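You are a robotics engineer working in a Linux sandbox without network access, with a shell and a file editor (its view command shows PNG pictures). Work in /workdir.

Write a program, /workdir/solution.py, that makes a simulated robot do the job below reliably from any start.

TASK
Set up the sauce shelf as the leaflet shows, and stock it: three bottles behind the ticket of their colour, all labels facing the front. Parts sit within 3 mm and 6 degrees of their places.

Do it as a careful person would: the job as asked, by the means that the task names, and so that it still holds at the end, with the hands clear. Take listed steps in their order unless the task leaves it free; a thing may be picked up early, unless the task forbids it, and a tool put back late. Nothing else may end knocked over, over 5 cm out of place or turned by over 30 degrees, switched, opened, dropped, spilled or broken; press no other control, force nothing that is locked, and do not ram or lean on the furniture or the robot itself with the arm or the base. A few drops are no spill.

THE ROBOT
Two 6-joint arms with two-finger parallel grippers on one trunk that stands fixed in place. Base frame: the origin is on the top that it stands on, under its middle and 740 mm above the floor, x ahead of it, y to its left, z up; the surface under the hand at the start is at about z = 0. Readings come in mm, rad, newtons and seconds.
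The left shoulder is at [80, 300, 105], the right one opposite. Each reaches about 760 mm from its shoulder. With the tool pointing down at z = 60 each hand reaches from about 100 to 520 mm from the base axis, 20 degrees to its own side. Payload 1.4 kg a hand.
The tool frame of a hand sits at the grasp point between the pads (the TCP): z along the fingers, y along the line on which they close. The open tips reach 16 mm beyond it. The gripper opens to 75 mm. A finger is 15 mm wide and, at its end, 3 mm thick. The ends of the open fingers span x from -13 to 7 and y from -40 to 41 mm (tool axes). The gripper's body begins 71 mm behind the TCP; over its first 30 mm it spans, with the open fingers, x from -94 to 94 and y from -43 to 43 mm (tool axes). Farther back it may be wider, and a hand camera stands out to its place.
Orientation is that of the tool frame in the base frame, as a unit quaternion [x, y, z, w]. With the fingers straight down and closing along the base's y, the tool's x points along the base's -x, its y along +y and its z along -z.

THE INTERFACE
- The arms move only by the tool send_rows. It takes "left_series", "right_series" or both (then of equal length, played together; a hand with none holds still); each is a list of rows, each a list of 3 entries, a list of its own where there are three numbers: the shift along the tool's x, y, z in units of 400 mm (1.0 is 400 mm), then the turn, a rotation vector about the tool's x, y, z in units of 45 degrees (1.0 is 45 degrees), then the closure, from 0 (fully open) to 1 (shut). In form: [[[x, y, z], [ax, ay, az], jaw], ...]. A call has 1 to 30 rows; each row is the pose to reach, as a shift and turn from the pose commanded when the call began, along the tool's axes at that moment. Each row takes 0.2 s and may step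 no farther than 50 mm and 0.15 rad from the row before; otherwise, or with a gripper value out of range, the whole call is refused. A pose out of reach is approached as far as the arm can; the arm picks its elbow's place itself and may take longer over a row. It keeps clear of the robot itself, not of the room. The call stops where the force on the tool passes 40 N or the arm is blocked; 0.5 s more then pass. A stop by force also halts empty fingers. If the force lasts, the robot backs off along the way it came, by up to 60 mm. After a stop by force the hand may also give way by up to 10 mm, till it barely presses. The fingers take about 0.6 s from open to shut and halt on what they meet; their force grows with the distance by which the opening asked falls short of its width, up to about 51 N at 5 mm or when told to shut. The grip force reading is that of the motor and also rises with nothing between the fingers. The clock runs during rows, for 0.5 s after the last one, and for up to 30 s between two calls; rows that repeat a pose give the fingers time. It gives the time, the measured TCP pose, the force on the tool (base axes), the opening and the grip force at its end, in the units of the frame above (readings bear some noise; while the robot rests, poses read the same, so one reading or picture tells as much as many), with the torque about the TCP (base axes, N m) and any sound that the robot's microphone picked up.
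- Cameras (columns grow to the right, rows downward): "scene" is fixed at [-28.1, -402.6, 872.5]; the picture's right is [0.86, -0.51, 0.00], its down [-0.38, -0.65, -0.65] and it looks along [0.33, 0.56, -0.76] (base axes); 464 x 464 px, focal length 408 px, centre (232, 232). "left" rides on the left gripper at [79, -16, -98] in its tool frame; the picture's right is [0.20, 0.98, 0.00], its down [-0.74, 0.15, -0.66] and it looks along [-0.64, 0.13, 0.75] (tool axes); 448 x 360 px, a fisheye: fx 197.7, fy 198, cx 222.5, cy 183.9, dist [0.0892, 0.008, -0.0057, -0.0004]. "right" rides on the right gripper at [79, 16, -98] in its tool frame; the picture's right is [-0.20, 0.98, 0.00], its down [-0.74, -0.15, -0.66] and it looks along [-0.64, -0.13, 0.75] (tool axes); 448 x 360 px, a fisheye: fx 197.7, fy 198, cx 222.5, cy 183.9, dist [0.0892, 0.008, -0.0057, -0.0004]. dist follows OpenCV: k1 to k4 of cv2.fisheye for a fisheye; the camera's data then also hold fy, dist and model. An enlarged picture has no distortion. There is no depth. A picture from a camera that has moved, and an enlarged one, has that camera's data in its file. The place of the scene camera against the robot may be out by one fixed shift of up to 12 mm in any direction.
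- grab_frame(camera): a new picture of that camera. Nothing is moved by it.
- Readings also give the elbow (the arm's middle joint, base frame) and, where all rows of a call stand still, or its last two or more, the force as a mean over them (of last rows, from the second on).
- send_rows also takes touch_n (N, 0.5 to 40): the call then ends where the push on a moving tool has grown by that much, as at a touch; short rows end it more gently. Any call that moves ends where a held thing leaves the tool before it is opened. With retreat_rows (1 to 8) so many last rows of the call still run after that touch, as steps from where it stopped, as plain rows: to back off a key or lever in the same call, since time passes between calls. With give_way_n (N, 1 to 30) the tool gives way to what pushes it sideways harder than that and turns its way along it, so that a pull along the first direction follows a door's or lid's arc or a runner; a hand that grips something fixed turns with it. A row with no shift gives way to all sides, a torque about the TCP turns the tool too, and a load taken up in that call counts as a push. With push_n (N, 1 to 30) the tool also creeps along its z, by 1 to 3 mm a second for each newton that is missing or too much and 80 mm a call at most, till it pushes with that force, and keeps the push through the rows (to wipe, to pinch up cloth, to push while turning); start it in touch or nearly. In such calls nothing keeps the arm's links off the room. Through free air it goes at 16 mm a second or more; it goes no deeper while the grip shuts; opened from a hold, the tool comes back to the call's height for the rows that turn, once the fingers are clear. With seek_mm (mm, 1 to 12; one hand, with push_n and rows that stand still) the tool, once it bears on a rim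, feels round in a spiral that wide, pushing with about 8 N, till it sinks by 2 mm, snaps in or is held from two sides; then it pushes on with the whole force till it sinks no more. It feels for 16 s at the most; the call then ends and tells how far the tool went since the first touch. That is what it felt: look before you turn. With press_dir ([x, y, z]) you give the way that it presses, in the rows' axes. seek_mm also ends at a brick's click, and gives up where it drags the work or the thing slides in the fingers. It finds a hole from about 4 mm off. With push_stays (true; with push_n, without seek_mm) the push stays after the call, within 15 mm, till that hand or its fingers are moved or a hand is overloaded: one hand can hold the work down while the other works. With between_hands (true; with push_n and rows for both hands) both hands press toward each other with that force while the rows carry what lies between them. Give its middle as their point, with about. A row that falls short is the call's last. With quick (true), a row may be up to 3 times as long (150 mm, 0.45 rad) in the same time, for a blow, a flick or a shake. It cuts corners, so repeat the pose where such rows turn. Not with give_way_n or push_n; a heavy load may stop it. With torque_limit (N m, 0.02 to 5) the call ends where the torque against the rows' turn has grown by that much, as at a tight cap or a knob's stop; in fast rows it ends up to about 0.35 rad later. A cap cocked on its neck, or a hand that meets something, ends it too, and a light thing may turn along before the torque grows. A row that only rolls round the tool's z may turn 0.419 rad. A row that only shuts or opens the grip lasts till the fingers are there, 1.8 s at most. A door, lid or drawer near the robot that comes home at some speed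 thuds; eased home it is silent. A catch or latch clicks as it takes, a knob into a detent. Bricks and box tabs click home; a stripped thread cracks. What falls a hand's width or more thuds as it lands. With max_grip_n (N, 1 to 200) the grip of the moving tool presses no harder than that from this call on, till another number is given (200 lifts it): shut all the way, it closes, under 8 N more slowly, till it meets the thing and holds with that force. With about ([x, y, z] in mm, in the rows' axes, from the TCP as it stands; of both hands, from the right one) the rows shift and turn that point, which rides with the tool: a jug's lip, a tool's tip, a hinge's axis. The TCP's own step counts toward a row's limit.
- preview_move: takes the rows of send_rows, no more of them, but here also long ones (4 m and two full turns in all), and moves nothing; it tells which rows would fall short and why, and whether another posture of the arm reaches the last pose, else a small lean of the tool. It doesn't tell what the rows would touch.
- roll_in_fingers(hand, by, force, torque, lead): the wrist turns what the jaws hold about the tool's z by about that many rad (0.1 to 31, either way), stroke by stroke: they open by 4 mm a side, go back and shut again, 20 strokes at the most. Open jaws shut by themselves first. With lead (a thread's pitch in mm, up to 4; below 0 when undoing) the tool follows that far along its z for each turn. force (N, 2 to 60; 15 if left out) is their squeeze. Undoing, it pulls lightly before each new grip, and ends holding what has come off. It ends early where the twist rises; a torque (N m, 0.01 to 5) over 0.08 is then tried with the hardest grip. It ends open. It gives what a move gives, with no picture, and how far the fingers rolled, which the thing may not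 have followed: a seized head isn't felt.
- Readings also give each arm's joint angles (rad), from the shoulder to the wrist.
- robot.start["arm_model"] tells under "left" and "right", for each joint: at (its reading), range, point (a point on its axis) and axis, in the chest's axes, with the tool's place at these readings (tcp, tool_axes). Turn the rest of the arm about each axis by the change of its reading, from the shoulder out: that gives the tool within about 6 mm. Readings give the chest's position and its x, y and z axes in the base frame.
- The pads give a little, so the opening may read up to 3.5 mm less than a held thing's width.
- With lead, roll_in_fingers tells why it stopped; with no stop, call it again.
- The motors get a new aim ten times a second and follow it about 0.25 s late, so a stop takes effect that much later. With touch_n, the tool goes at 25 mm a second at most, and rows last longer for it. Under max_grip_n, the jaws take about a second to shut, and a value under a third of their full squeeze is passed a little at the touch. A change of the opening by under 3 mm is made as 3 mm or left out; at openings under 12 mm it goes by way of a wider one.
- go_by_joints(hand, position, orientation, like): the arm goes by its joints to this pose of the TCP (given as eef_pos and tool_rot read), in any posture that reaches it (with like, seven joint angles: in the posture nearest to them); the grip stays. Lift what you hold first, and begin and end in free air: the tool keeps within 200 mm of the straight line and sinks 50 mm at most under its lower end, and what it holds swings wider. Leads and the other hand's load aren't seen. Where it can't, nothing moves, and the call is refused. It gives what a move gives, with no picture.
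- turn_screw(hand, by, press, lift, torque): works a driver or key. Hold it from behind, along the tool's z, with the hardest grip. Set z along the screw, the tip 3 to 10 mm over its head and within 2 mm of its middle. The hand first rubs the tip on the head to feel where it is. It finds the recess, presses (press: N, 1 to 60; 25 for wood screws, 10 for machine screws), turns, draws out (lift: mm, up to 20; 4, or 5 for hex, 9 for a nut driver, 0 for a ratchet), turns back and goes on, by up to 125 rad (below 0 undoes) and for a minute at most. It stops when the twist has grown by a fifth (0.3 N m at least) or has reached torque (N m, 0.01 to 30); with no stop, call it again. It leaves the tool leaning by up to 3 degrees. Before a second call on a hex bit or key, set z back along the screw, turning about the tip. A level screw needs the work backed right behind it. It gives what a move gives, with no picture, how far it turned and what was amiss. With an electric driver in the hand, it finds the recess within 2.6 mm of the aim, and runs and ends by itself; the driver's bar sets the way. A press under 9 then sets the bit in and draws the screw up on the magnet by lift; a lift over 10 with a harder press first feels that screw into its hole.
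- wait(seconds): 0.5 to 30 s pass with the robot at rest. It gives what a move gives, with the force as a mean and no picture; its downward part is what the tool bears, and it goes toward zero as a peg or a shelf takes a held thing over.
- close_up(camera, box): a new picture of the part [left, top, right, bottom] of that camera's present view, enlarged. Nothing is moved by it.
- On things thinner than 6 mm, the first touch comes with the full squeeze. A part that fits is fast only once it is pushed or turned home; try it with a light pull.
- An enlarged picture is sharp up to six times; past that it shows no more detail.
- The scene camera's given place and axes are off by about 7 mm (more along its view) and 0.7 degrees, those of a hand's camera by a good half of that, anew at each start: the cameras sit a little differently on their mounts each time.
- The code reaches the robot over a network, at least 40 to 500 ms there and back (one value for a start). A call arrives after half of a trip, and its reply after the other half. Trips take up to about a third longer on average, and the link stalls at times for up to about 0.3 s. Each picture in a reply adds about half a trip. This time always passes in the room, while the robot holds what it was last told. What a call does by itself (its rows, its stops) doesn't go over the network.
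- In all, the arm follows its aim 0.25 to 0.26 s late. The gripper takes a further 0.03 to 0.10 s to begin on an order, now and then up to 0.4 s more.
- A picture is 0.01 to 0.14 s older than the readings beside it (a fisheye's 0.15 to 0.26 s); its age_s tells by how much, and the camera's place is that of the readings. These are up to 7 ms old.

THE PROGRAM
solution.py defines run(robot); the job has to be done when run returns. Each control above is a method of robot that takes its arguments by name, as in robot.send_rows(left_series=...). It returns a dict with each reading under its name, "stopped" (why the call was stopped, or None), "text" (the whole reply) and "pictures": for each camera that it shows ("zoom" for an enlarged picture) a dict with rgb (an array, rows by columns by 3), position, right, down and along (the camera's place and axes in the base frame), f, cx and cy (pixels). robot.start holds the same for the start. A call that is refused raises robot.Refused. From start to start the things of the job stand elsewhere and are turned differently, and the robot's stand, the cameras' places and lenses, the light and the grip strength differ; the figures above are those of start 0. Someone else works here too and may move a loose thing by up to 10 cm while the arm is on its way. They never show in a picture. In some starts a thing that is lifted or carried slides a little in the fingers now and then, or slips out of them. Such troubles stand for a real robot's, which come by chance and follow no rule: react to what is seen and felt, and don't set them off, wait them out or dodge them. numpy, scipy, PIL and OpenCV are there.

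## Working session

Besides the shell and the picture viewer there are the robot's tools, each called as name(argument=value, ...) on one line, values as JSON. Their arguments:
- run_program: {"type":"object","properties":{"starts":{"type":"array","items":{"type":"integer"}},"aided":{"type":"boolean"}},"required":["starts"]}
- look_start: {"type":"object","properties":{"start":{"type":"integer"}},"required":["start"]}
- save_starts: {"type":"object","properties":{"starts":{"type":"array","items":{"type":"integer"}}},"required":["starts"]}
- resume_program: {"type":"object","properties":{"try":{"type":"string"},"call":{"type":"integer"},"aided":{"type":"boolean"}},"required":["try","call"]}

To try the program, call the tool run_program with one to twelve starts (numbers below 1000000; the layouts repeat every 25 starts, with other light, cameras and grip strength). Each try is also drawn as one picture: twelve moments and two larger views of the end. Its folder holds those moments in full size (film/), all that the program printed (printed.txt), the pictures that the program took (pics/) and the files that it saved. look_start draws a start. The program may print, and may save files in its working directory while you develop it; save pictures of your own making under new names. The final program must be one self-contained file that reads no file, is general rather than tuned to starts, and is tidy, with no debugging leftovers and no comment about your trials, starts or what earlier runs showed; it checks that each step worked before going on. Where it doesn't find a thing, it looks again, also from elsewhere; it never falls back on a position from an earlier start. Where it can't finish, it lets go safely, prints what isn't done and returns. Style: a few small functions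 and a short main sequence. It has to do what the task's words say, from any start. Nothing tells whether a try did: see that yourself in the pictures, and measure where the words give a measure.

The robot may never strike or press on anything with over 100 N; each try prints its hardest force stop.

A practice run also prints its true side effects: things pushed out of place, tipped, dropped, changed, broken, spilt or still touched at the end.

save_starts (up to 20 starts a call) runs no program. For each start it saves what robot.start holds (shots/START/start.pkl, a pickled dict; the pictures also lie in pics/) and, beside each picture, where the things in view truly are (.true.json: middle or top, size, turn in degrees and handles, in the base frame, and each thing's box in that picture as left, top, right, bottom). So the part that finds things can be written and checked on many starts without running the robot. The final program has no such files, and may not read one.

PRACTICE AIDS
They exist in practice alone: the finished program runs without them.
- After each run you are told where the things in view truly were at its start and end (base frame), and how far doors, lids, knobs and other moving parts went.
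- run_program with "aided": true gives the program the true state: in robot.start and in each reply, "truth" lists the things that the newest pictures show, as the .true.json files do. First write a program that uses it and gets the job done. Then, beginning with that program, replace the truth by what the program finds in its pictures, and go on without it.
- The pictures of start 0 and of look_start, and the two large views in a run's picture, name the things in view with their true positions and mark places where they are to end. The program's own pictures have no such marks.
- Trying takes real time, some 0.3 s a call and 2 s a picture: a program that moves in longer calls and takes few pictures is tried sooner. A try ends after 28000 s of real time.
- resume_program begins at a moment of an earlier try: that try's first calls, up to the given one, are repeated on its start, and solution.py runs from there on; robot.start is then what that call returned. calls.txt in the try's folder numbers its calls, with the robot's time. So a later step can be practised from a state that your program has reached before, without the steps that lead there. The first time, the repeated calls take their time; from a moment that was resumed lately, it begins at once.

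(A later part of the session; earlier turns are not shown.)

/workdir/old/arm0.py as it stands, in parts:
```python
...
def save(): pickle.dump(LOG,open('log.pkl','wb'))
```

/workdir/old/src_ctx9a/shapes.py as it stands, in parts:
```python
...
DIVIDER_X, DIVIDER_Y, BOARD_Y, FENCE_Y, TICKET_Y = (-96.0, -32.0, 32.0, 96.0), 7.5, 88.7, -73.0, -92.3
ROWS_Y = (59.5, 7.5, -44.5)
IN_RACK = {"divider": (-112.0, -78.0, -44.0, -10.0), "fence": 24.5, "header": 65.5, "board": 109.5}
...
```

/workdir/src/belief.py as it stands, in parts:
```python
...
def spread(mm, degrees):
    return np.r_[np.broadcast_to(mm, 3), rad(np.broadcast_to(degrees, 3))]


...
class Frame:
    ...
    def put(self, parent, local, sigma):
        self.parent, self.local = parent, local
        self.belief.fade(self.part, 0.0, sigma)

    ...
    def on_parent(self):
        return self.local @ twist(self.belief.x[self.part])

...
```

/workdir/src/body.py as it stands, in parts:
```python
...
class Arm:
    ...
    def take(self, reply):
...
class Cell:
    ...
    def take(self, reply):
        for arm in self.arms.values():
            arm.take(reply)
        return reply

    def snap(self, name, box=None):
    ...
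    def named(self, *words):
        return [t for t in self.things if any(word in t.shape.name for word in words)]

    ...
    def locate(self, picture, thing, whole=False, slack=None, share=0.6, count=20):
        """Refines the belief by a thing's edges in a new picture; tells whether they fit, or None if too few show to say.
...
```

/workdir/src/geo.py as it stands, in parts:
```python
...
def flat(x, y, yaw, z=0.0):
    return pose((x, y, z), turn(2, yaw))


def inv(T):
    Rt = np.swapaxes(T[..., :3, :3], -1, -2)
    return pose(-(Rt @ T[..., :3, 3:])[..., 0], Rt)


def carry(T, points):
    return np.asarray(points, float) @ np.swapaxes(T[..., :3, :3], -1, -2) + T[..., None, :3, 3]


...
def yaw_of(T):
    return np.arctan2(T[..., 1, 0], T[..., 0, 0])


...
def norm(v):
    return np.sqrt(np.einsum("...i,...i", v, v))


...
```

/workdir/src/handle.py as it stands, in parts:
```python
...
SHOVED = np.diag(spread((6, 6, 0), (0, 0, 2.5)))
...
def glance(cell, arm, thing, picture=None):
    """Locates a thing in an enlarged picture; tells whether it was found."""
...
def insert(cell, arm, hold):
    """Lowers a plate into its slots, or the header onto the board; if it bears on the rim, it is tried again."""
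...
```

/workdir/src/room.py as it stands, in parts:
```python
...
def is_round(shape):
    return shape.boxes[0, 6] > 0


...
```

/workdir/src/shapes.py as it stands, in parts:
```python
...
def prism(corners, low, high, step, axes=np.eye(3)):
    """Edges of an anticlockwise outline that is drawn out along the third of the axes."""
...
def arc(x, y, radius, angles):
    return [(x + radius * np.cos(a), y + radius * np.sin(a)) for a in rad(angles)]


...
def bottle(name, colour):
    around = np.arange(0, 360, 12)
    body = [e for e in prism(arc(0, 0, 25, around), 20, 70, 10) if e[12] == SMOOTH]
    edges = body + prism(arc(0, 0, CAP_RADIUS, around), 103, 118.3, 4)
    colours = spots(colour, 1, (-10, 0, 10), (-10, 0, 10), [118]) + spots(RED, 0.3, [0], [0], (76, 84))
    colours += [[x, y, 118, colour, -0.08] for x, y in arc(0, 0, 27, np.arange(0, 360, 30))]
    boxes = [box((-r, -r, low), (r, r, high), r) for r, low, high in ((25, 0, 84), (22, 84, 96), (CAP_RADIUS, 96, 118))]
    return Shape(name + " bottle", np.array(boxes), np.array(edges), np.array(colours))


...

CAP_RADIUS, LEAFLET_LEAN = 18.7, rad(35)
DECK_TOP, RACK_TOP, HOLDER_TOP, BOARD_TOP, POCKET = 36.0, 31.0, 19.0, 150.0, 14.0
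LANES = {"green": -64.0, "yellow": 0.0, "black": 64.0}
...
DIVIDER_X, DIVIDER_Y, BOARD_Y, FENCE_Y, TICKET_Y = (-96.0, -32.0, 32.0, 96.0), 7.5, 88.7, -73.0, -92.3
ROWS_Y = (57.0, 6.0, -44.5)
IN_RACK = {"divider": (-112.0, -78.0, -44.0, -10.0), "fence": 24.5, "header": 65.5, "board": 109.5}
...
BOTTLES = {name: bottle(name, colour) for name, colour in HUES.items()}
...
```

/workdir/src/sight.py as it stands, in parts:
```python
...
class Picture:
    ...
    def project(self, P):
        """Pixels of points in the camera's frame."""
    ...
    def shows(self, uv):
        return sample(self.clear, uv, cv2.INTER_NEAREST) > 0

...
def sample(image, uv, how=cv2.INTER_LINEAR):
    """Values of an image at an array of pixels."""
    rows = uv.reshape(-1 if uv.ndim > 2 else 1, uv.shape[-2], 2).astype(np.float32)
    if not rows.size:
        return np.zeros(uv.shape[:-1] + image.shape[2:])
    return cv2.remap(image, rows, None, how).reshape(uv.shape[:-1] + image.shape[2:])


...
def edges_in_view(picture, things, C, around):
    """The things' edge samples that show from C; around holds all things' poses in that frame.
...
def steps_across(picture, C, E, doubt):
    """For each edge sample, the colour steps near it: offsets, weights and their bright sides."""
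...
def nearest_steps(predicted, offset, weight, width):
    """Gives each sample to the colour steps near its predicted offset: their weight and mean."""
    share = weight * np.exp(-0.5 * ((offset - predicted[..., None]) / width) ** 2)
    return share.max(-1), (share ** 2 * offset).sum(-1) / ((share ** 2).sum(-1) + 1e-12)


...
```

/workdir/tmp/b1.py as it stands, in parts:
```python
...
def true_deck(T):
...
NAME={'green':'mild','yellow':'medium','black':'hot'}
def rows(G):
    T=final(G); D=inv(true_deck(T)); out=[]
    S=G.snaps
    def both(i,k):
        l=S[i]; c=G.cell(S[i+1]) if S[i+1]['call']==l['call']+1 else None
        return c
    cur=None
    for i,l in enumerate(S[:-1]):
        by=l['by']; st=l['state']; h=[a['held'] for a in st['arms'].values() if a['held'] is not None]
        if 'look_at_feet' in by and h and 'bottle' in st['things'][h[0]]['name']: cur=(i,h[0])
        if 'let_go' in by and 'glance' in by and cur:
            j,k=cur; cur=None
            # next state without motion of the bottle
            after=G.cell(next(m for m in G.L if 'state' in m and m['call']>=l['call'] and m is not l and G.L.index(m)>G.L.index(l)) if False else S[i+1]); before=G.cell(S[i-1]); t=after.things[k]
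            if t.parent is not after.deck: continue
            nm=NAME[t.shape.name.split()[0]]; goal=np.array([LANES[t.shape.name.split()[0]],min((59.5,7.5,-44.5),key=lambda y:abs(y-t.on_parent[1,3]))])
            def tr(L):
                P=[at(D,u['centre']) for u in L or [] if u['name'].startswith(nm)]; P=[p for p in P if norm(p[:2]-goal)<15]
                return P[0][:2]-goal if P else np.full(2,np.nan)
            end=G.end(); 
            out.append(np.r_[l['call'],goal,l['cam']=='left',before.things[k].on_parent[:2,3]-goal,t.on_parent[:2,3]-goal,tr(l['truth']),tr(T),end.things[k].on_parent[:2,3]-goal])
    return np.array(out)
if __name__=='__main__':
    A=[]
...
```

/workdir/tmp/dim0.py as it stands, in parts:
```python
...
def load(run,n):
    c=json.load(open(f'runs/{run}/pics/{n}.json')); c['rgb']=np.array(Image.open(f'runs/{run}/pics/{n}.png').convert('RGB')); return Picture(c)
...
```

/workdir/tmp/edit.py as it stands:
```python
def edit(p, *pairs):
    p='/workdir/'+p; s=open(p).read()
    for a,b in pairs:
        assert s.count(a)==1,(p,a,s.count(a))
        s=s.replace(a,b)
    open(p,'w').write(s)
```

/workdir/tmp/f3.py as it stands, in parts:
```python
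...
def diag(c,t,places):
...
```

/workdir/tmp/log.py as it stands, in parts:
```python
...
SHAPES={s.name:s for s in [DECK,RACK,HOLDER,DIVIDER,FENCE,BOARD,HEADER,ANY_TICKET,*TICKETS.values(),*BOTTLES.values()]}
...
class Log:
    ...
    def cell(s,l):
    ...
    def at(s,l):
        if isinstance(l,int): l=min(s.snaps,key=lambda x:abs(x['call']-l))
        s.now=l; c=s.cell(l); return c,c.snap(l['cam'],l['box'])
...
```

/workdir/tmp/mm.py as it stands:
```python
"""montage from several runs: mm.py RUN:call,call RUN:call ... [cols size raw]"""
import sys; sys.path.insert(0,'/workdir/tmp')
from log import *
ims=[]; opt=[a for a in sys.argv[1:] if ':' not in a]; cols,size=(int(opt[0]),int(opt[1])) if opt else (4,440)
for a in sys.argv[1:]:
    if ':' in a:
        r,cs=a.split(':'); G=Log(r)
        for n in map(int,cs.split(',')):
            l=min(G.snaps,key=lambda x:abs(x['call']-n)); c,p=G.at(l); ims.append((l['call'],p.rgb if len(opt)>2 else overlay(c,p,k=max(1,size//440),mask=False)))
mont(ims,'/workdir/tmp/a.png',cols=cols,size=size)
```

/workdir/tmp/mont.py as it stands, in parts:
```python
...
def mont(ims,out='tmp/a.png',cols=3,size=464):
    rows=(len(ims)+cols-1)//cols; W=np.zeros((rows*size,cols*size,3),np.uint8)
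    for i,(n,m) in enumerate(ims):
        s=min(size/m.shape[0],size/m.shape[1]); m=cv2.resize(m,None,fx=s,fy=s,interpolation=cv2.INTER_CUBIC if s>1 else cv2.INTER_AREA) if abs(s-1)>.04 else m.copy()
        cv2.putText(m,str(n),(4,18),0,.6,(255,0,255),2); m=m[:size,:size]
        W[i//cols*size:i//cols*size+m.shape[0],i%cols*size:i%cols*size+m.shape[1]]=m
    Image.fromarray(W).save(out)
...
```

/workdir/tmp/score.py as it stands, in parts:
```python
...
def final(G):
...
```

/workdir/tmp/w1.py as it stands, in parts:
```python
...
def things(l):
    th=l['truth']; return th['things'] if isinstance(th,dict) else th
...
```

```bash
cd /workdir; sed -n '/^def behind/,$p' src/sight.py; cat tmp/resume.py | cut -c1-220
```

```text
def behind(points, eye, T, boxes, margin):
    """Which points are hidden from the eye by boxes at pose T."""
    a = carry(inv(T), points)
    d = at(inv(T), eye) - a
    a = (a + d * (1.5 / norm(d))[:, None])[:, None] - boxes[:, :3]
    half = boxes[:, 3:6] + [margin, margin, min(margin, 0.0)] - np.outer(boxes[:, 6], [0.1, 0.1, 0])
    with np.errstate(divide="ignore", invalid="ignore"):
        t1, t2 = (-half - a) / d[:, None], (half - a) / d[:, None]
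    enter, leave = np.minimum(t1, t2).max(2), np.maximum(t1, t2).min(2)
    return ((enter < leave) & (leave > 0) & (enter < 1)).any(1)


def edges_in_view(picture, things, C, around):
    """The things' edge samples that show from C; around holds all things' poses in that frame.

    A last column tells which of them are outlines, which are nearly always seen."""
    E = np.vstack([np.c_[carry(around[t], t.shape.edges[:, :3]),
                         (t.shape.edges[:, 3:12].reshape(-1, 3) @ around[t][:3, :3].T).reshape(-1, 9),
                         t.shape.edges[:, 12], np.full(len(t.shape.edges), i)] for i, t in enumerate(things)])
    eye = inv(C)[:3, 3]
    to_eye = (eye - E[:, :3]) / norm(eye - E[:, :3])[:, None]
    first, second = (E[:, 6:9] * to_eye).sum(1), (E[:, 9:12] * to_eye).sum(1)
    seen = np.choose(E[:, 12].astype(int), [(first > 0) | (second > 0), first * second < 0, first > 0.2])
    seen &= (abs((E[:, 3:6] * to_eye).sum(1)) < 0.97) & picture.shows(picture.project(carry(C, E[:, :3])))
    for other, T in around.items():
        own = E[:, 13] == (things.index(other) if other in things else -1)
        for these, margin in ((seen & ~own, 1.0), (seen & own, -0.4 - other.shape.boxes[0, 6] / 5)):
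            if these.any():
                seen[these] = ~behind(E[these, :3], eye, T, other.shape.boxes, margin)
    E[:, 13] = (first * second < 0) | (E[:, 12] == RIM)
    return E[seen]


def pixel_motion(picture, C, points):
    """Pixels of a thing's points, and how they move with its twist."""
    P = carry(C, points)
    uv = picture.project(P)
    shift = (picture.project(P[:, None] + 0.05 * C[:3, :3].T) - uv[:, None]).swapaxes(1, 2) / 0.05
    return uv, np.concatenate([shift, np.cross(points[:, None], shift)], 2)


def steps_across(picture, C, E, doubt):
    """For each edge sample, the colour steps near it: offsets, weights and their bright sides."""
    uv, motion = pixel_motion(picture, C, E[:, :3])
    along = (motion[:, :, :3] @ E[:, 3:6, None])[..., 0]
    along /= norm(along)[:, None] + 1e-9
    across = along[:, ::-1] * [-1, 1]
    across *= np.sign(np.einsum("ni,nij,nj->n", across, motion[:, :, :3], E[:, 9:12]) + 1e-9)[:, None]
    J = np.einsum("ni,nij->nj", across, motion)
    reach = np.clip(3 * norm(J @ doubt), 2.0, 16.0)
    s = np.arange(-np.ceil(reach.max()) - 1.25, np.ceil(reach.max()) + 1.3, 0.5)
    line = uv[:, None] + s[:, None] * across[:, None]
    profile = np.log(sum(sample(picture.smooth, line + k * along[:, None]) for k in (-1, 0, 1)) / 3 + 20)
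    step, s = profile[:, 3:] - profile[:, :-3], (s[3:] + s[:-3]) / 2
    bright = step.mean(2)
    size = np.sqrt(bright ** 2 + 3 * step.var(2))
    size = np.where(E[:, 12:13] == RIM, np.maximum(bright, 0), size)
    a, b, c = size[:, :-2], size[:, 1:-1], size[:, 2:]
    offset = s[1:-1] + 0.25 * (a - c) / np.minimum(a - 2 * b + c, -1e-6)
    peak = (b >= a) & (b > c) & (abs(s[1:-1]) < reach[:, None]) & picture.shows(line[:, 2:-3])
    weight = peak * ramp(b, 0.02, 0.12) * (0.6 + 0.4 * ramp(b, 0.1, 0.5))
    best = np.argsort(-weight, 1)[:, :4 if reach.max() > 4 else 2]
    return J, *(np.take_along_axis(v, best, 1) for v in (offset * peak, weight, np.sign(bright[:, 1:-1])))


def root(covariance):
    values, vectors = np.linalg.eigh(covariance)
    return vectors * np.sqrt(np.maximum(values, 0))


def nearest_steps(predicted, offset, weight, width):
    """Gives each sample to the colour steps near its predicted offset: their weight and mean."""
    share = weight * np.exp(-0.5 * ((offset - predicted[..., None]) / width) ** 2)
    return share.max(-1), (share ** 2 * offset).sum(-1) / ((share ** 2).sum(-1) + 1e-12)


def best_shift(J, offset, weight, rng):
    """The shift, in units of its doubt, that lays the most samples on colour steps."""
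    wide, trust = np.percentile(norm(J), 70), min(1.0, 50 / len(J))
    z = np.zeros((1, 6))
    if wide > 0.7:
        z = np.vstack([z, 1.2 * rng.standard_normal((int(min(900, 120 * wide ** 2)), 6))])
    for width, keep in zip(np.geomspace(max(wide / 2.5, 0.9), 0.55, 6), (40, 20, 12, 8, 4, 1)):
        w, s = nearest_steps(z @ J.T, offset, weight, width)
        best = np.argsort(0.3 * (z * z).sum(1) - trust * w.sum(1))[:keep]
        w, s = w[best] * trust / width ** 2, s[best]
        z = np.linalg.solve((J.T * w[:, None]) @ J + np.eye(6), ((w * s) @ J)[..., None])[..., 0]
    return z[0]


Match = namedtuple("Match", "C H b count share")


def match_edges(picture, things, C, doubt, around, rng):
    """Fits the things' edges to the picture, starting at C; doubt is a root of its covariance."""
    E = edges_in_view(picture, things, C, around)
    if len(E) < 8:
        return Match(C, None, None, 0, 0.0)
    for _ in range(5):
        wide = np.percentile(norm(pixel_motion(picture, C, E[:, :3])[1] @ doubt), 70)
        J, offset, weight, _ = steps_across(picture.shrunk(min(wide / 4, 8)) if wide > 5 else picture, C, E, doubt)
        C = C @ twist(doubt @ best_shift(J @ doubt, offset, weight, rng))
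        doubt = doubt * min(1.0, max(0.35, 0.7 / wide))
        if wide < 1.0:
            break
    E = edges_in_view(picture, things, C, around)
    if len(E) < 8:
        return Match(C, None, None, 0, 0.0)
    J, offset, weight, bright = steps_across(picture, C, E, np.zeros((6, 6)))
    mm = norm(J[:, :3])
    w, s = nearest_steps(np.zeros(len(E)), offset, weight, np.hypot(0.6, 0.25 * mm)[:, None])
    share = np.average(w > 0.25, weights=0.3 + E[:, 13])
    w = w * min(1.0, 50 / len(E)) / (0.35 ** 2 + (0.15 * mm) ** 2)
    # Glare moves edges toward their dark side, and rounded corners move them inward.
    glare = np.take_along_axis(bright, abs(offset - s[:, None]).argmin(1)[:, None], 1)
    J = np.c_[J, 0.25 * glare, SWELL * (J[:, :3] * (E[:, 6:9] + E[:, 9:12])).sum(1) * (E[:, 12] != RIM)]
    H, b = (J.T * w) @ J, J.T @ (w * s)
    bias = H[:6, 6:] @ np.linalg.inv(H[6:, 6:] + np.eye(2))
    H, b = H[:6, :6] - bias @ H[6:, :6], b[:6] - bias @ b[6:]
    blur = np.linalg.inv(np.eye(6) + H * spread(0.3 / np.median(mm), 0) ** 2)
    return Match(C, blur @ H, blur @ b, len(E), share)


def colour_score(maps, S, uv):
    return sum(sample(maps[int(c)], uv[..., S[:, 3] == c, :]) @ S[S[:, 3] == c, 4] for c in set(S[:, 3]))


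def match_colours(picture, S, C, doubt, rng):
    """Narrows a wide doubt down by the colour spots S; returns the new pose and doubt."""
    maps = [m * picture.clear for m in picture.colours()]
    z, scatter = np.zeros(6), 1.3 * np.eye(6)
    for _ in range(7):
        uv, motion = pixel_motion(picture, C @ twist(doubt @ z), S[:, :3])
        blur = max(0.8, 0.2 * np.median(norm(motion @ doubt @ scatter)))
        blurred = {c: cv2.GaussianBlur(maps[int(c)], (0, 0), blur) for c in set(S[:, 3])}
        tries = rng.standard_normal((1500, 6)) @ scatter.T
        score = colour_score(blurred, S, uv + (tries @ (motion @ doubt).reshape(-1, 6).T).reshape(1500, -1, 2))
        best = tries[np.argsort(0.006 * ((z + tries) ** 2).sum(1) - score / abs(S[:, 4]).sum() * 2)[:60]]
        z, scatter = z + best.mean(0), root(np.cov(best.T) + 0.15 * scatter @ scatter.T)
    pixels_left = max(3.0, 3.0 * np.median(norm(motion[..., :3])))
    return C @ twist(doubt @ z), doubt * min(1.0, pixels_left / np.median(norm(motion @ doubt)))


def score_map(pictures, S, middle, span, yaws, cell):
    """How well the spots S fit the pictures at each yaw and each place of a square of the bench."""
    pad = int(norm(S[:, :2]).max() / cell) + 1
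    size = int(2 * span / cell) + 1
    axis = (np.arange(size + 2 * pad) - pad) * cell - span
    grid = np.stack(np.meshgrid(middle[0] + axis, middle[1] + axis, [0.0], indexing="ij"), -1)[:, :, 0]
    levels = np.round(S[:, 2] / 6) * 6
    layers = {key: 0.0 for key in zip(levels, S[:, 3])}
    cover = {level: 0.4 for level in levels}
    for picture in pictures:
        maps = picture.colours()
        for level in cover:
            points = (grid + [0, 0, level]).astype(np.float32)
            uv, rays = picture.see(points), points - picture.T[:3, 3]
            seen = picture.shows(uv) * ramp(-rays[..., 2] / norm(rays), 0.15, 0.5)
            cover[level] = cover[level] + seen
            for colour in set(S[levels == level, 3]):
                layers[level, colour] = layers[level, colour] + seen * sample(maps[int(colour)], uv)
    layers = {key: cv2.GaussianBlur(np.float32(layer / cover[key[0]]), (0, 0), 0.7) for key, layer in layers.items()}
    scores = np.zeros((len(yaws), size, size), np.float32)
    for score, yaw in zip(scores, yaws):
        shifts = np.round(carry(flat(0, 0, yaw), S[:, :3])[:, :2] / cell).astype(int) + pad
        for (i, j), level, spot in zip(shifts, levels, S):
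            score += np.float32(spot[4]) * layers[level, spot[3]][i:i + size, j:j + size]
    return scores / S[S[:, 4] > 0, 4].sum(), grid[pad:-pad, pad:-pad]


def likely_places(pictures, S, middle, span, yaws, cell, count=1, apart=45.0, taken=None):
    """The best places for a thing with the spots S, as (score, pose); taken rules points out."""
    scores, grid = score_map(pictures, S, middle, span, yaws, cell)
    best, found = scores.max(0), []
    if taken:
        best[taken(grid.reshape(-1, 3)).reshape(best.shape)] = -9
    for _ in range(count):
        i, j = np.unravel_index(best.argmax(), best.shape)
        found.append((best[i, j], flat(*grid[i, j, :2], yaws[scores[:, i, j].argmax()])))
        best[norm(grid - grid[i, j]) < apart] = -9
    return found
"""python tmp/resume.py RUN CALL [extra.py]: dev build that goes on from the mark at that call."""
import sys,pickle,base64,zlib,subprocess,glob,numpy as np
run=glob.glob(f'/workdir/runs/{sys.argv[1]}')[0]; L=[]
with open(run+'/log.pkl','rb') as f:
    try:
        while True: L.append(pickle.load(f))
    except (EOFError,pickle.UnpicklingError): pass
marks=[l for l in L if l['kind']=='mark']; print('marks',[l['call'] for l in marks])
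m=[l for l in L if 'state' in l and l['call']==int(sys.argv[2])][-1]; start=dict(L[0]['reply']); start.pop('truth',None)
start['pictures']={k:dict(p,rgb=np.zeros_like(p['rgb'])) for k,p in start['pictures'].items()}
blob=base64.b64encode(zlib.compress(pickle.dumps((start,m['state'],m['call'])))).decode()
open('/workdir/tmp/_resume.py','w').write(f'''
import base64 as _b, zlib as _z
def _restore(robot):
    start, S, _N[0] = _pk.loads(_z.decompress(_b.b64decode("{blob}")))
    class R:
        Refused = robot.Refused
        def __getattr__(s, n): return getattr(robot, n)
    r = R(); r.start = start; c = Cell(r)
    SH = {{s.name: s for s in [DECK, RACK, HOLDER, DIVIDER, FENCE, BOARD, HEADER, ANY_TICKET, *TICKETS.values(), *BOTTLES.values()]}}
    c.belief.x, c.belief.P, c.bounds = S["x"].copy(), S["P"].copy(), dict(S["bounds"])
    for d in S["things"]:
        f = Frame(Belief(), None, d["local"], np.zeros(6), SH[d["name"]]); f.belief, f.part = c.belief, d["part"]; vars(f).update(d["extra"]); c.things.append(f)
    for f, d in zip(c.things, S["things"]): f.parent = None if d["parent"] is None else c.arms[d["parent"]] if isinstance(d["parent"], str) else c.things[d["parent"]]
    for k, d in S["cams"].items(): c.cameras[k].white, c.cameras[k].local = d["white"], d["local"]
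    for k, d in S["arms"].items(): a = c.arms[k]; vars(a).update(d); a.held = None if d["held"] is None else c.things[d["held"]]
    for a in c.arms.values(): a.grasp = a.grasp and Grasp(*a.grasp)
    for f, d in zip(c.things, S["things"]): f.home = d.get("home") and Place(None if d["home"][0] is None else c.things[d["home"][0]], d["home"][1])
    c.deck, c.rack, c.holder = (next(t for t in c.things if t.shape is sh) for sh in (DECK, RACK, HOLDER))
    return c
def run(robot): set_up(_restore(robot))
run = _wrap(run)
''')
subprocess.run(['python','/workdir/build.py','dev','/workdir/tmp/_resume.py',*sys.argv[3:]])
```

```bash
cd /workdir; python tmp/mm.py 028_start127:643,646,650 028_start130:848,851,855 3 448 raw; cat src/label.py | cut -c1-160 | sed -n '/^def read_label/,$p'
```

```text
def read_label(cell, picture, bottle):
    """Learns from a picture which way a bottle's label faces; tells whether it could be read."""
    score, lead, turned, rise, middle = match_label(cell, picture, bottle)
    if score < 0.58 or lead < (0.06 if bottle.labelled else 0.03):
        return False
    if abs(turned) > rad(5) or not bottle.labelled:
        bottle.doubt([0, 0, 0, 0, 0, 3.0])
    C = inv(picture.T) @ bottle.T @ flat(0, 0, turned, rise)
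    J = pixel_motion(picture, C, carry(flat(0, 0, -turned), [middle]))[1][0]
    cell.belief.pin(picture.camera, bottle, C, J / (0.6 * norm(J[:, :3]).mean()))
    picture.T, bottle.labelled = picture.camera.T, True
    return True
```

View /workdir/tmp/a.png

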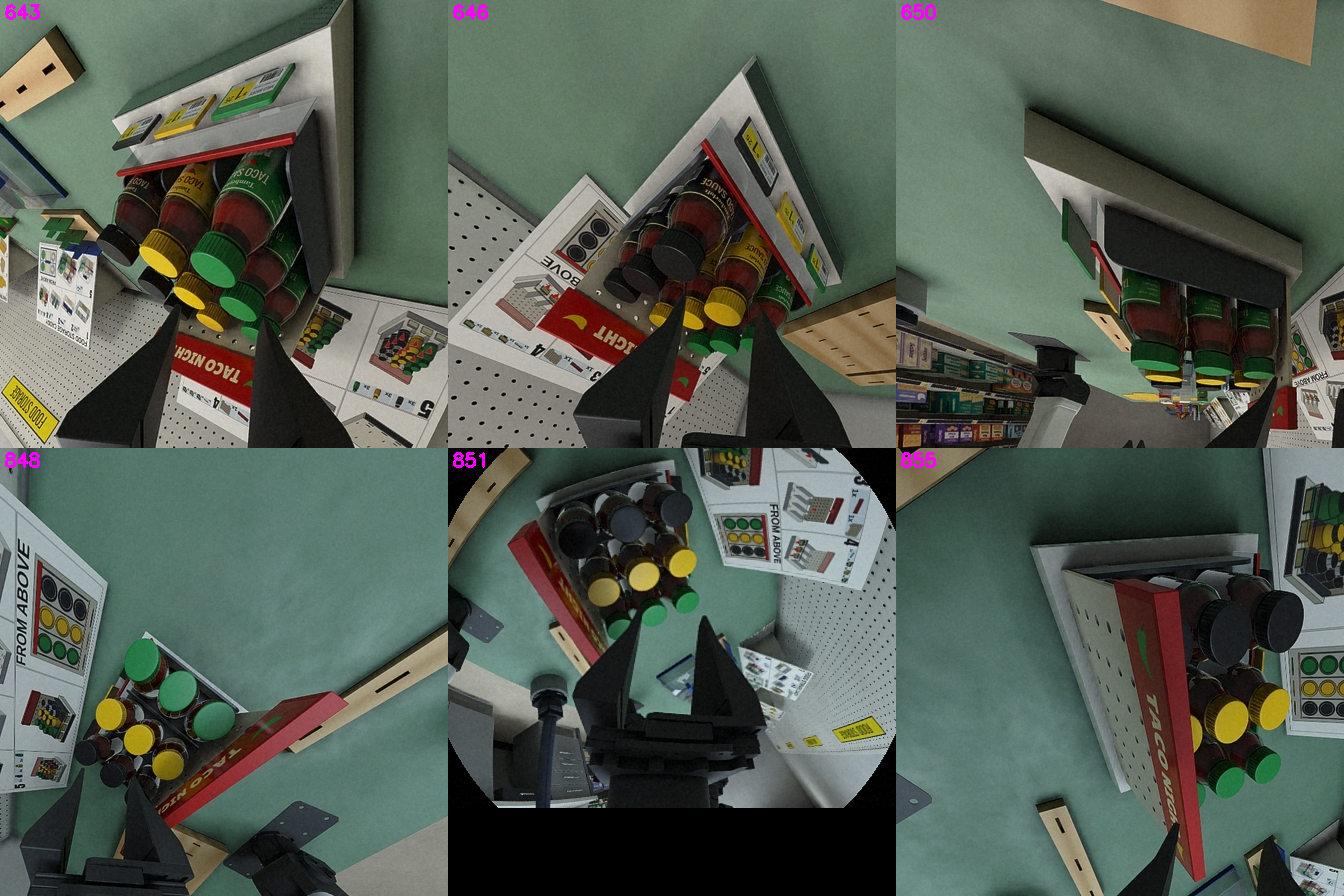

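```bash
cd /workdir; grep -n "SWELL" src/*.py | head -3; cat > tmp/b2.py <<'E'
"""offline: measure the stocked bottles from the review pictures"""
import sys; sys.path.insert(0,'/workdir/tmp')
from b1 import *
import body,sight
def cases(globs):
    for g in globs:
        for r in sorted(glob.glob('/workdir/runs/'+g)):
            G=Log(r); S=[l for l in G.snaps if 'review' in l['by'] or 'leans' in l['by']]
            if not S: continue
            last=max(l['call'] for l in G.snaps if any(a['held'] is not None for a in l['state']['arms'].values()))
            S=[l for l in S if l['call']>last][:6]
            if len(S)<4: continue
            T=final(G); D=inv(true_deck(T))
            tr=[(u['name'].split()[0],at(D,u['centre'])[:2]) for u in T if 'bottle' in u['name']]
            calls={n:G.calls[n] for n in range(S[0]['call'],S[-1]['call']+1)}
            yield dict(run=r,start=G.start,S=S,calls=calls,tr=tr)
if __name__=='__main__':
    C=list(cases(sys.argv[1:])); pickle.dump(C,open('/workdir/tmp/b2.pkl','wb')); print(len(C),[len(c['S']) for c in C])
E
python tmp/b2.py '025*' '026*' '028*'
cat > tmp/b3.py <<'E'
import sys; sys.path.insert(0,'/workdir/tmp')
from b1 import *
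import body,sight,shapes
C=pickle.load(open('/workdir/tmp/b2.pkl','rb'))
def replay(k):
    G=Log.__new__(Log); G.start=k['start']; c=G.cell(k['S'][0]); by={l['call']:l for l in k['S']}
    for n,call in sorted(k['calls'].items()):
        if n in by: G.now=l=by[n]; yield c,c.snap(l['cam'],l['box']),l
        elif 'left_finger_gap' in call['reply']: c.take(call['reply'])
def truth_of(k,b):
    P=[p for n,p in k['tr'] if n==NAME[b.shape.name.split()[0]] and norm(p-b.on_parent[:2,3])<15]
    return P[0] if P else None
def report(name,E):
    E=np.array(E); print(name,len(E),'mean',E.mean(0).round(2),'sd',E.std(0).round(2),'>2',(norm(E[:,:2])>2).mean().round(3),'max',norm(E[:,:2]).max().round(1),flush=True)
def frame(c,p):
    fam=c.family; c.family=lambda t:[u for u in fam(t) if not is_round(u.shape)]
    ok=c.locate(p,c.deck,whole=True); del c.family; return ok
if __name__=='__main__':
  for mode in sys.argv[1:]:
    E=[]
    for k in C:
        first=True
        for c,p,l in replay(k):
            B=c.named('bottle')
            if first:
                for b in B: b.put(c.deck,flat(*b.on_parent[:2,3],yaw_of(b.on_parent),36),spread((2.5,2.5,.05),(.02,.02,1)))
                first=False
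            if mode=='none': break
            frame(c,p)
            if l['box'] or 'all' in mode:
                for b in B: c.locate(p,b,count=14)
        E+=[truth_of(k,b)-b.on_parent[:2,3] for b in B if truth_of(k,b) is not None]
    report(mode,E)
E
time python tmp/b3.py none zoom all
```

```text
src/sight.py:3:SWELL = 0.2
src/sight.py:199:    J = np.c_[J, 0.25 * glare, SWELL * (J[:, :3] * (E[:, 6:9] + E[:, 9:12])).sum(1) * (E[:, 12] != RIM)]
34 [6, 6, 6, 6, 6, 6, 6, 6, 6, 6, 6, 6, 6, 6, 6, 6, 6, 6, 6, 6, 6, 6, 6, 6, 6, 6, 6, 6, 6, 6, 6, 6, 6, 6]
none 209 mean [0.26 1.6 ] sd [1.37 1.79] >2 0.512 max 8.3
zoom 209 mean [-0.01  0.75] sd [0.98 0.96] >2 0.158 max 6.5
all 209 mean [-0.03  0.69] sd [0.99 0.96] >2 0.153 max 6.2
real	1m13.597s
user	2m18.133s
sys	0m1.113s
```

```bash
cd /workdir; cat > tmp/b4.py <<'E'
import sys; sys.path.insert(0,'/workdir/tmp')
from b3 import *
R=[]; ims=[]
for k in C:
    for c,p,l in replay(k):
        B=c.named('bottle'); known=[]
        for b in B:
            t=truth_of(k,b)
            if t is not None: b.put(c.deck,flat(*t,yaw_of(b.on_parent),36),spread((.3,.3,.05),(.02,.02,1))); known.append(b)
        if not frame(c,p) or not l['box']: continue
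        for b in known:
            Cm=inv(p.T)@b.T; around={t:inv(b.T)@t.T for t in c.things}; E=edges_in_view(p,[b],Cm,around)
            if len(E)<8: continue
            J,off,w,br=steps_across(p,Cm,E,np.diag(spread(.7,0))); ww,s=nearest_steps(np.zeros(len(E)),off,w,2.0)
            eye=inv(Cm)[:3,3]; n=E[:,6:9]+E[:,9:12]; g=(J[:,:3]*n).sum(1); mm=norm(J[:,:3]); out=s*np.sign(g)/mm
            rad_=E[:,:2]/norm(E[:,:2])[:,None]; near=rad_@eye[:2]/norm(eye[:2]); side=np.cross(np.c_[rad_,0*near],np.r_[eye[:2]/norm(eye[:2]),0])[:,2]
            el=np.degrees(np.arctan2(eye[2]-118,norm(eye[:2])))
            for i in range(len(E)):
                if ww[i]>.2: R.append((E[i,2],near[i],side[i],out[i],el,list(LANES).index(b.shape.name.split()[0]),mm[i]))
R=np.array(R); np.save('/workdir/tmp/b4.npy',R)
z,near,side,out,el,col,mm=R.T
for name,m in dict(top_far=(z>118)&(near<-.6),top_side=(z>118)&(abs(near)<.4),top_near=(z>118)&(near>.6),bot_near=(abs(z-103)<.1)&(near>.6),capside=(z>104)&(z<118),body=(z<80)).items():
    print(name,m.sum(),'median',np.median(out[m]).round(2),'iqr',np.percentile(out[m],[25,75]).round(2),'by colour',[np.median(out[m&(col==i)]).round(2) for i in range(3)],'by elev',[np.median(out[m&(el>a)&(el<b)]).round(2) if (m&(el>a)&(el<b)).any() else None for a,b in((-90,15),(15,35),(35,55),(55,90))])
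print(np.percentile(mm,[10,50,90]),np.percentile(el,[10,50,90]))
E
time python tmp/b4.py
```

```text
top_far 3975 median 0.01 iqr [-0.48  0.51] by colour [np.float64(-0.06), np.float64(0.07), np.float64(-0.16)] by elev [np.float64(0.32), np.float64(-0.0), np.float64(-0.14), np.float64(-0.12)]
top_side 3344 median 0.15 iqr [-0.29  0.62] by colour [np.float64(0.16), np.float64(0.15), np.float64(-0.01)] by elev [np.float64(0.04), np.float64(0.17), np.float64(0.18), np.float64(0.16)]
top_near 4205 median -0.33 iqr [-0.81  0.07] by colour [np.float64(-0.39), np.float64(-0.3), np.float64(-0.1)] by elev [np.float64(-0.56), np.float64(-0.51), np.float64(0.13), np.float64(0.23)]
bot_near 3129 median 0.52 iqr [0.19 0.81] by colour [np.float64(0.56), np.float64(0.46), np.float64(0.55)] by elev [np.float64(0.43), np.float64(0.55), np.float64(0.52), np.float64(0.43)]
capside 3485 median 0.12 iqr [-0.29  0.55] by colour [np.float64(0.13), np.float64(0.1), np.float64(0.1)] by elev [np.float64(0.06), np.float64(0.12), np.float64(0.15), np.float64(0.11)]
body 1819 median 0.19 iqr [-0.15  0.58] by colour [np.float64(0.19), np.float64(0.2), np.float64(-0.23)] by elev [np.float64(0.21), np.float64(0.28), np.float64(0.08), np.float64(0.04)]
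[0.68 0.94 1.32] [13.18 25.77 53.22]
real	0m22.170s
user	0m38.694s
sys	0m0.656s
```

```bash
cd /workdir; python - <<'E'
import sys; sys.path.insert(0,'tmp')
from edit import edit
edit('src/shapes.py',('prism(arc(0, 0, CAP_RADIUS, around), 103, 118.3, 4)','prism(arc(0, 0, CAP_RADIUS, around), 102.4, 118.1, 4)'),('CAP_RADIUS, LEAFLET_LEAN = 18.7,','CAP_RADIUS, LEAFLET_LEAN = 18.8,'),
 ('ROWS_Y = (57.0, 6.0, -44.5)','ROWS_Y = (59.5, 7.5, -44.5)'))
E
sed -i 's/abs(z-103)<.1/abs(z-102.4)<.1/' tmp/b4.py
cat > tmp/b5.py <<'E'
"""offline: replay from pick-up to release of each bottle with other estimators; compare with truth"""
import sys; sys.path.insert(0,'/workdir/tmp')
from b1 import *
K=[]
for g in sys.argv[1:]:
    for r in sorted(glob.glob('/workdir/runs/'+g)):
        G=Log(r); T=final(G); D=true_deck(T); S=G.snaps; cur=None
        for i,l in enumerate(S):
            st=l['state']; h=[a['held'] for a in st['arms'].values() if a['held'] is not None]
            if h and 'bottle' in st['things'][h[0]]['name']:
                if 'bring_over' in l['by'] and 'view_block' in l['by'] and not (cur and cur[0]==i-1): cur=(i,h[0])
            elif cur and 'let_go' in l['by'] and 'glance' in l['by']:
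                j,k=cur; cur=None; nm=NAME[st['things'][k]['name'].split()[0]]
                if st['things'][k]['parent'] is None: continue
                b=G.cell(l).things[k]; P=[at(inv(D),u['centre']) for u in l['truth'] if u['name'].startswith(nm)]; P=[p for p in P if norm(p[:2]-b.on_parent[:2,3])<15]
                if P: K.append(dict(run=r,start=G.start,S=S[j:i+1],k=k,D=D,true=P[0][:2],calls={n:G.calls[n] for n in range(S[j]['call'],l['call']+1)}))
pickle.dump(K,open('/workdir/tmp/b5.pkl','wb')); print(len(K))
E
python tmp/b5.py '028*' '026*' & python tmp/b3.py zoom; wait; python tmp/b4.py
```

```text
141
zoom 209 mean [-0.01  0.74] sd [0.82 1.02] >2 0.144 max 4.9
top_far 3974 median 0.08 iqr [-0.41  0.59] by colour [np.float64(0.03), np.float64(0.11), np.float64(-0.05)] by elev [np.float64(0.41), np.float64(0.08), np.float64(-0.09), np.float64(-0.11)]
top_side 3361 median 0.14 iqr [-0.31  0.58] by colour [np.float64(0.13), np.float64(0.14), np.float64(0.01)] by elev [np.float64(0.06), np.float64(0.15), np.float64(0.14), np.float64(0.16)]
top_near 4236 median -0.26 iqr [-0.7  0.1] by colour [np.float64(-0.29), np.float64(-0.23), np.float64(-0.04)] by elev [np.float64(-0.46), np.float64(-0.38), np.float64(0.04), np.float64(0.16)]
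bot_near 3127 median 0.41 iqr [0.14 0.66] by colour [np.float64(0.42), np.float64(0.41), np.float64(0.35)] by elev [np.float64(0.3), np.float64(0.43), np.float64(0.47), np.float64(0.35)]
capside 3471 median 0.05 iqr [-0.38  0.49] by colour [np.float64(0.08), np.float64(0.04), np.float64(0.04)] by elev [np.float64(-0.03), np.float64(0.05), np.float64(0.1), np.float64(0.07)]
body 1817 median 0.19 iqr [-0.14  0.58] by colour [np.float64(0.19), np.float64(0.21), np.float64(-0.25)] by elev [np.float64(0.21), np.float64(0.28), np.float64(0.08), np.float64(0.04)]
[0.68 0.94 1.32] [13.18 25.77 53.22]
```

```bash
cd /workdir; cat > tmp/b6.py <<'E'
import sys; sys.path.insert(0,'/workdir/tmp')
from b1 import *
K=pickle.load(open('/workdir/tmp/b5.pkl','rb')); ims=[]
for k in K[3::23]:
    G=Log.__new__(Log); G.start=k['start']; l=k['S'][-1]; c,p=G.at(l); b=c.things[k['k']]; c.locate(p,b,count=14)
    Cm=inv(p.T)@b.T; E=edges_in_view(p,[b],Cm,{t:inv(b.T)@t.T for t in c.things}); uv=p.project(carry(Cm,E[:,:3])); cap=uv[E[:,2]>100]
    m=cap.mean(0); r=np.ptp(cap,axis=0).max()*.75; s=440/(2*r)
    M=np.array([[s,0,220-s*m[0]],[0,s,220-s*m[1]]]); im=cv2.warpAffine(p.rgb,M,(440,440),flags=cv2.INTER_CUBIC); im=(255*(im/255)**.7).astype(np.uint8)
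    for q in uv@M[:,:2].T+M[:,2]: cv2.circle(im,tuple(map(int,q.round())),1,(255,0,255),-1)
    ims.append((l['call'],im))
mont(ims[:6],'/workdir/tmp/a.png',cols=3,size=440)
E
python tmp/b6.py
```

```text
(no output)
```

View /workdir/tmp/a.png

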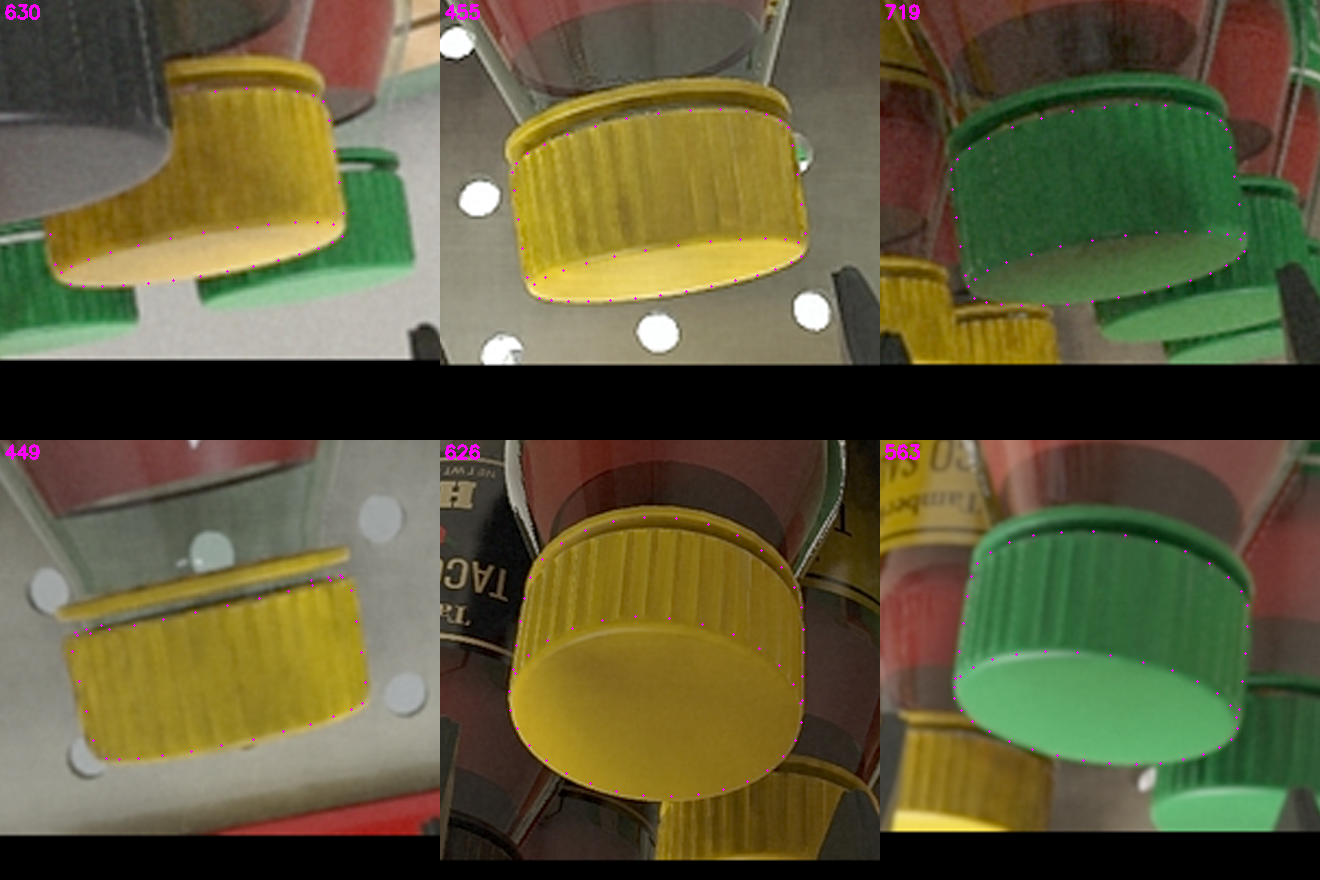

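```bash
cd /workdir; cat > tmp/b7.py <<'E'
import sys; sys.path.insert(0,'/workdir/tmp')
from b1 import *
K=pickle.load(open('/workdir/tmp/b5.pkl','rb')); P=[]; zs=np.arange(92,121,.2); sil=[]
for k in K:
    G=Log.__new__(Log); G.start=k['start']; l=k['S'][-1]; c,p=G.at(l); b=c.things[k['k']]
    E=b.shape.edges; b.shape=b.shape._replace(edges=E[abs(E[:,2]-102.4)>.05])
    if 'black' in b.shape.name or not c.locate(p,b,count=14): continue
    Cm=inv(p.T)@b.T; eye=inv(Cm)[:3,3]; a=np.arctan2(eye[1],eye[0]); el=np.degrees(np.arctan2(eye[2]-102,norm(eye[:2])-19))
    pts=np.array([[(19*np.cos(a+d),19*np.sin(a+d),z) for z in zs] for d in np.linspace(-.6,.6,13)]); uv=p.project(carry(Cm,pts))
    if not p.shows(uv).all(): continue
    v=np.log(sample(p.smooth,uv).mean(0)+20); P.append((el,norm(np.diff(v,axis=0))))
import matplotlib; matplotlib.use('Agg')
E
sed -i '$d' tmp/b7.py; cat >> tmp/b7.py <<'E'
for lo,hi in((-20,15),(15,30),(30,45),(45,80)):
    V=[v for el,v in P if lo<el<=hi]
    if V:
        m=np.mean(V,0); pk=[i for i in range(1,len(m)-1) if m[i]>m[i-1] and m[i]>=m[i+1] and m[i]>.025]
        print(lo,hi,len(V),[(round(zs[i]+.1,1),round(m[i],3)) for i in pk])
E
python tmp/b7.py | sed 's/np.float[0-9]*//g'
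```

```text
-20 15 27 [((92.7), (0.06)), ((93.9), (0.071)), ((95.1), (0.046)), ((98.9), (0.16)), ((100.9), (0.241)), ((101.3), (0.223)), ((102.3), (0.17)), ((102.7), (0.18)), ((118.1), (0.252))]
15 30 47 [((99.3), (0.142)), ((101.1), (0.208)), ((101.9), (0.135)), ((102.9), (0.156)), ((118.1), (0.143))]
30 45 36 [((99.3), (0.213)), ((101.3), (0.195)), ((103.1), (0.225)), ((118.5), (0.156)), ((119.3), (0.081))]
45 80 17 [((92.3), (0.034)), ((99.3), (0.169)), ((100.1), (0.125)), ((101.9), (0.107)), ((103.1), (0.127)), ((118.5), (0.115)), ((119.7), (0.087))]
```

```bash
cd /workdir; cat > tmp/b8.py <<'E'
import sys,os; os.environ['OMP_NUM_THREADS']=os.environ['OPENBLAS_NUM_THREADS']='1'; sys.path.insert(0,'/workdir/tmp')
from b3 import *
import log as LG
cv2.setNumThreads(1)
K=pickle.load(open('/workdir/tmp/b5.pkl','rb'))
BASE_SHAPES=dict(BOTTLES)
def variant(v):
    around=np.arange(0,360,12)
    for n,s in BASE_SHAPES.items():
        E=s.edges; low=abs(E[:,2]-102.4)<.05; keep=E[~low]; cap=E[low].copy(); cap[:,2]=102.9
        ring=E[low].copy(); ring[:,2]=99.2; ring[:,:2]*=19.2/18.8
        LG.SHAPES[s.name]=s._replace(edges=np.vstack([keep]+[cap]*('c' in v)+[ring]*('r' in v)))
def close(mode):
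    E=[];F=[]
    for k in K:
        rel=None
        for c,p,l in replay(k):
            b=c.things[k['k']]; by=l['by']; arm=c.arms[l['cam']]
            def deck(**kw):
                if 'F' not in mode: return c.locate(p,c.deck,whole=True,**kw)
                fam=c.family; c.family=lambda t:[u for u in fam(t) if not is_round(u.shape)]; c.locate(p,c.deck,whole=True,**kw); del c.family
            if 'let_go' in by:
                if rel is None: break
            elif 'view_block' in by: deck(slack=SHOVED)
            elif 'look_at_feet' in by: deck(count=12); glance(c,arm,b,p); rel=(inv(c.deck.T)@b.T,l)
            elif 'glance' in by: glance(c,arm,b,p)
            if 'let_go' in by: break
        if rel:
            T,l=rel; m=at(T,(0,0,59)); P=[at(inv(k['D']),u['centre']) for u in l['truth'] if 'bottle' in u['name']]; P=[q for q in P if norm(q-m)<15]
            if P: E.append(P[0]-m)
    report('close '+mode,E)
def far(mode):
    E=[]
    for k in C:
        first=True
        for c,p,l in replay(k):
            B=c.named('bottle')
            if first:
                for b in B: b.put(c.deck,flat(*b.on_parent[:2,3],yaw_of(b.on_parent),36),spread((2.5,2.5,.05),(.02,.02,1)))
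                first=False
            frame(c,p)
            if l['box']:
                for b in B: c.locate(p,b,count=14)
        E+=[truth_of(k,b)-b.on_parent[:2,3] for b in B if truth_of(k,b) is not None]
    report('far '+mode,E)
if __name__=='__main__':
    for mode in sys.argv[2:]:
        variant(mode); globals()[sys.argv[1]](mode)
E
(python tmp/b8.py far n r cr > tmp/o1.txt 2>&1 &  python tmp/b8.py close c n r cr > tmp/o2.txt 2>&1; wait); cat tmp/o1.txt tmp/o2.txt
```

```text
Still running in the background as job /tmp/bash_jobs.1000/ff4e9c78970b (pid 12464).
```

```bash
cd /workdir; cat tmp/o1.txt tmp/o2.txt
```

```text
far n 209 mean [-0.01  0.64] sd [0.72 1.01] >2 0.105 max 6.4
far r 209 mean [0.01 0.6 ] sd [0.62 0.92] >2 0.091 max 5.6
far cr 209 mean [0.01 0.68] sd [0.68 1.  ] >2 0.12 max 5.6
close c 138 mean [0.04 1.42 0.07] sd [1.04 1.5  0.81] >2 0.377 max 8.5
close n 139 mean [-0.09  1.75  0.08] sd [0.99 1.44 1.06] >2 0.446 max 8.3
close r 139 mean [-0.08  1.62  0.26] sd [0.99 1.49 0.82] >2 0.396 max 7.5
close cr 139 mean [-0.06  1.25  0.31] sd [0.83 1.62 0.87] >2 0.317 max 8.3
```

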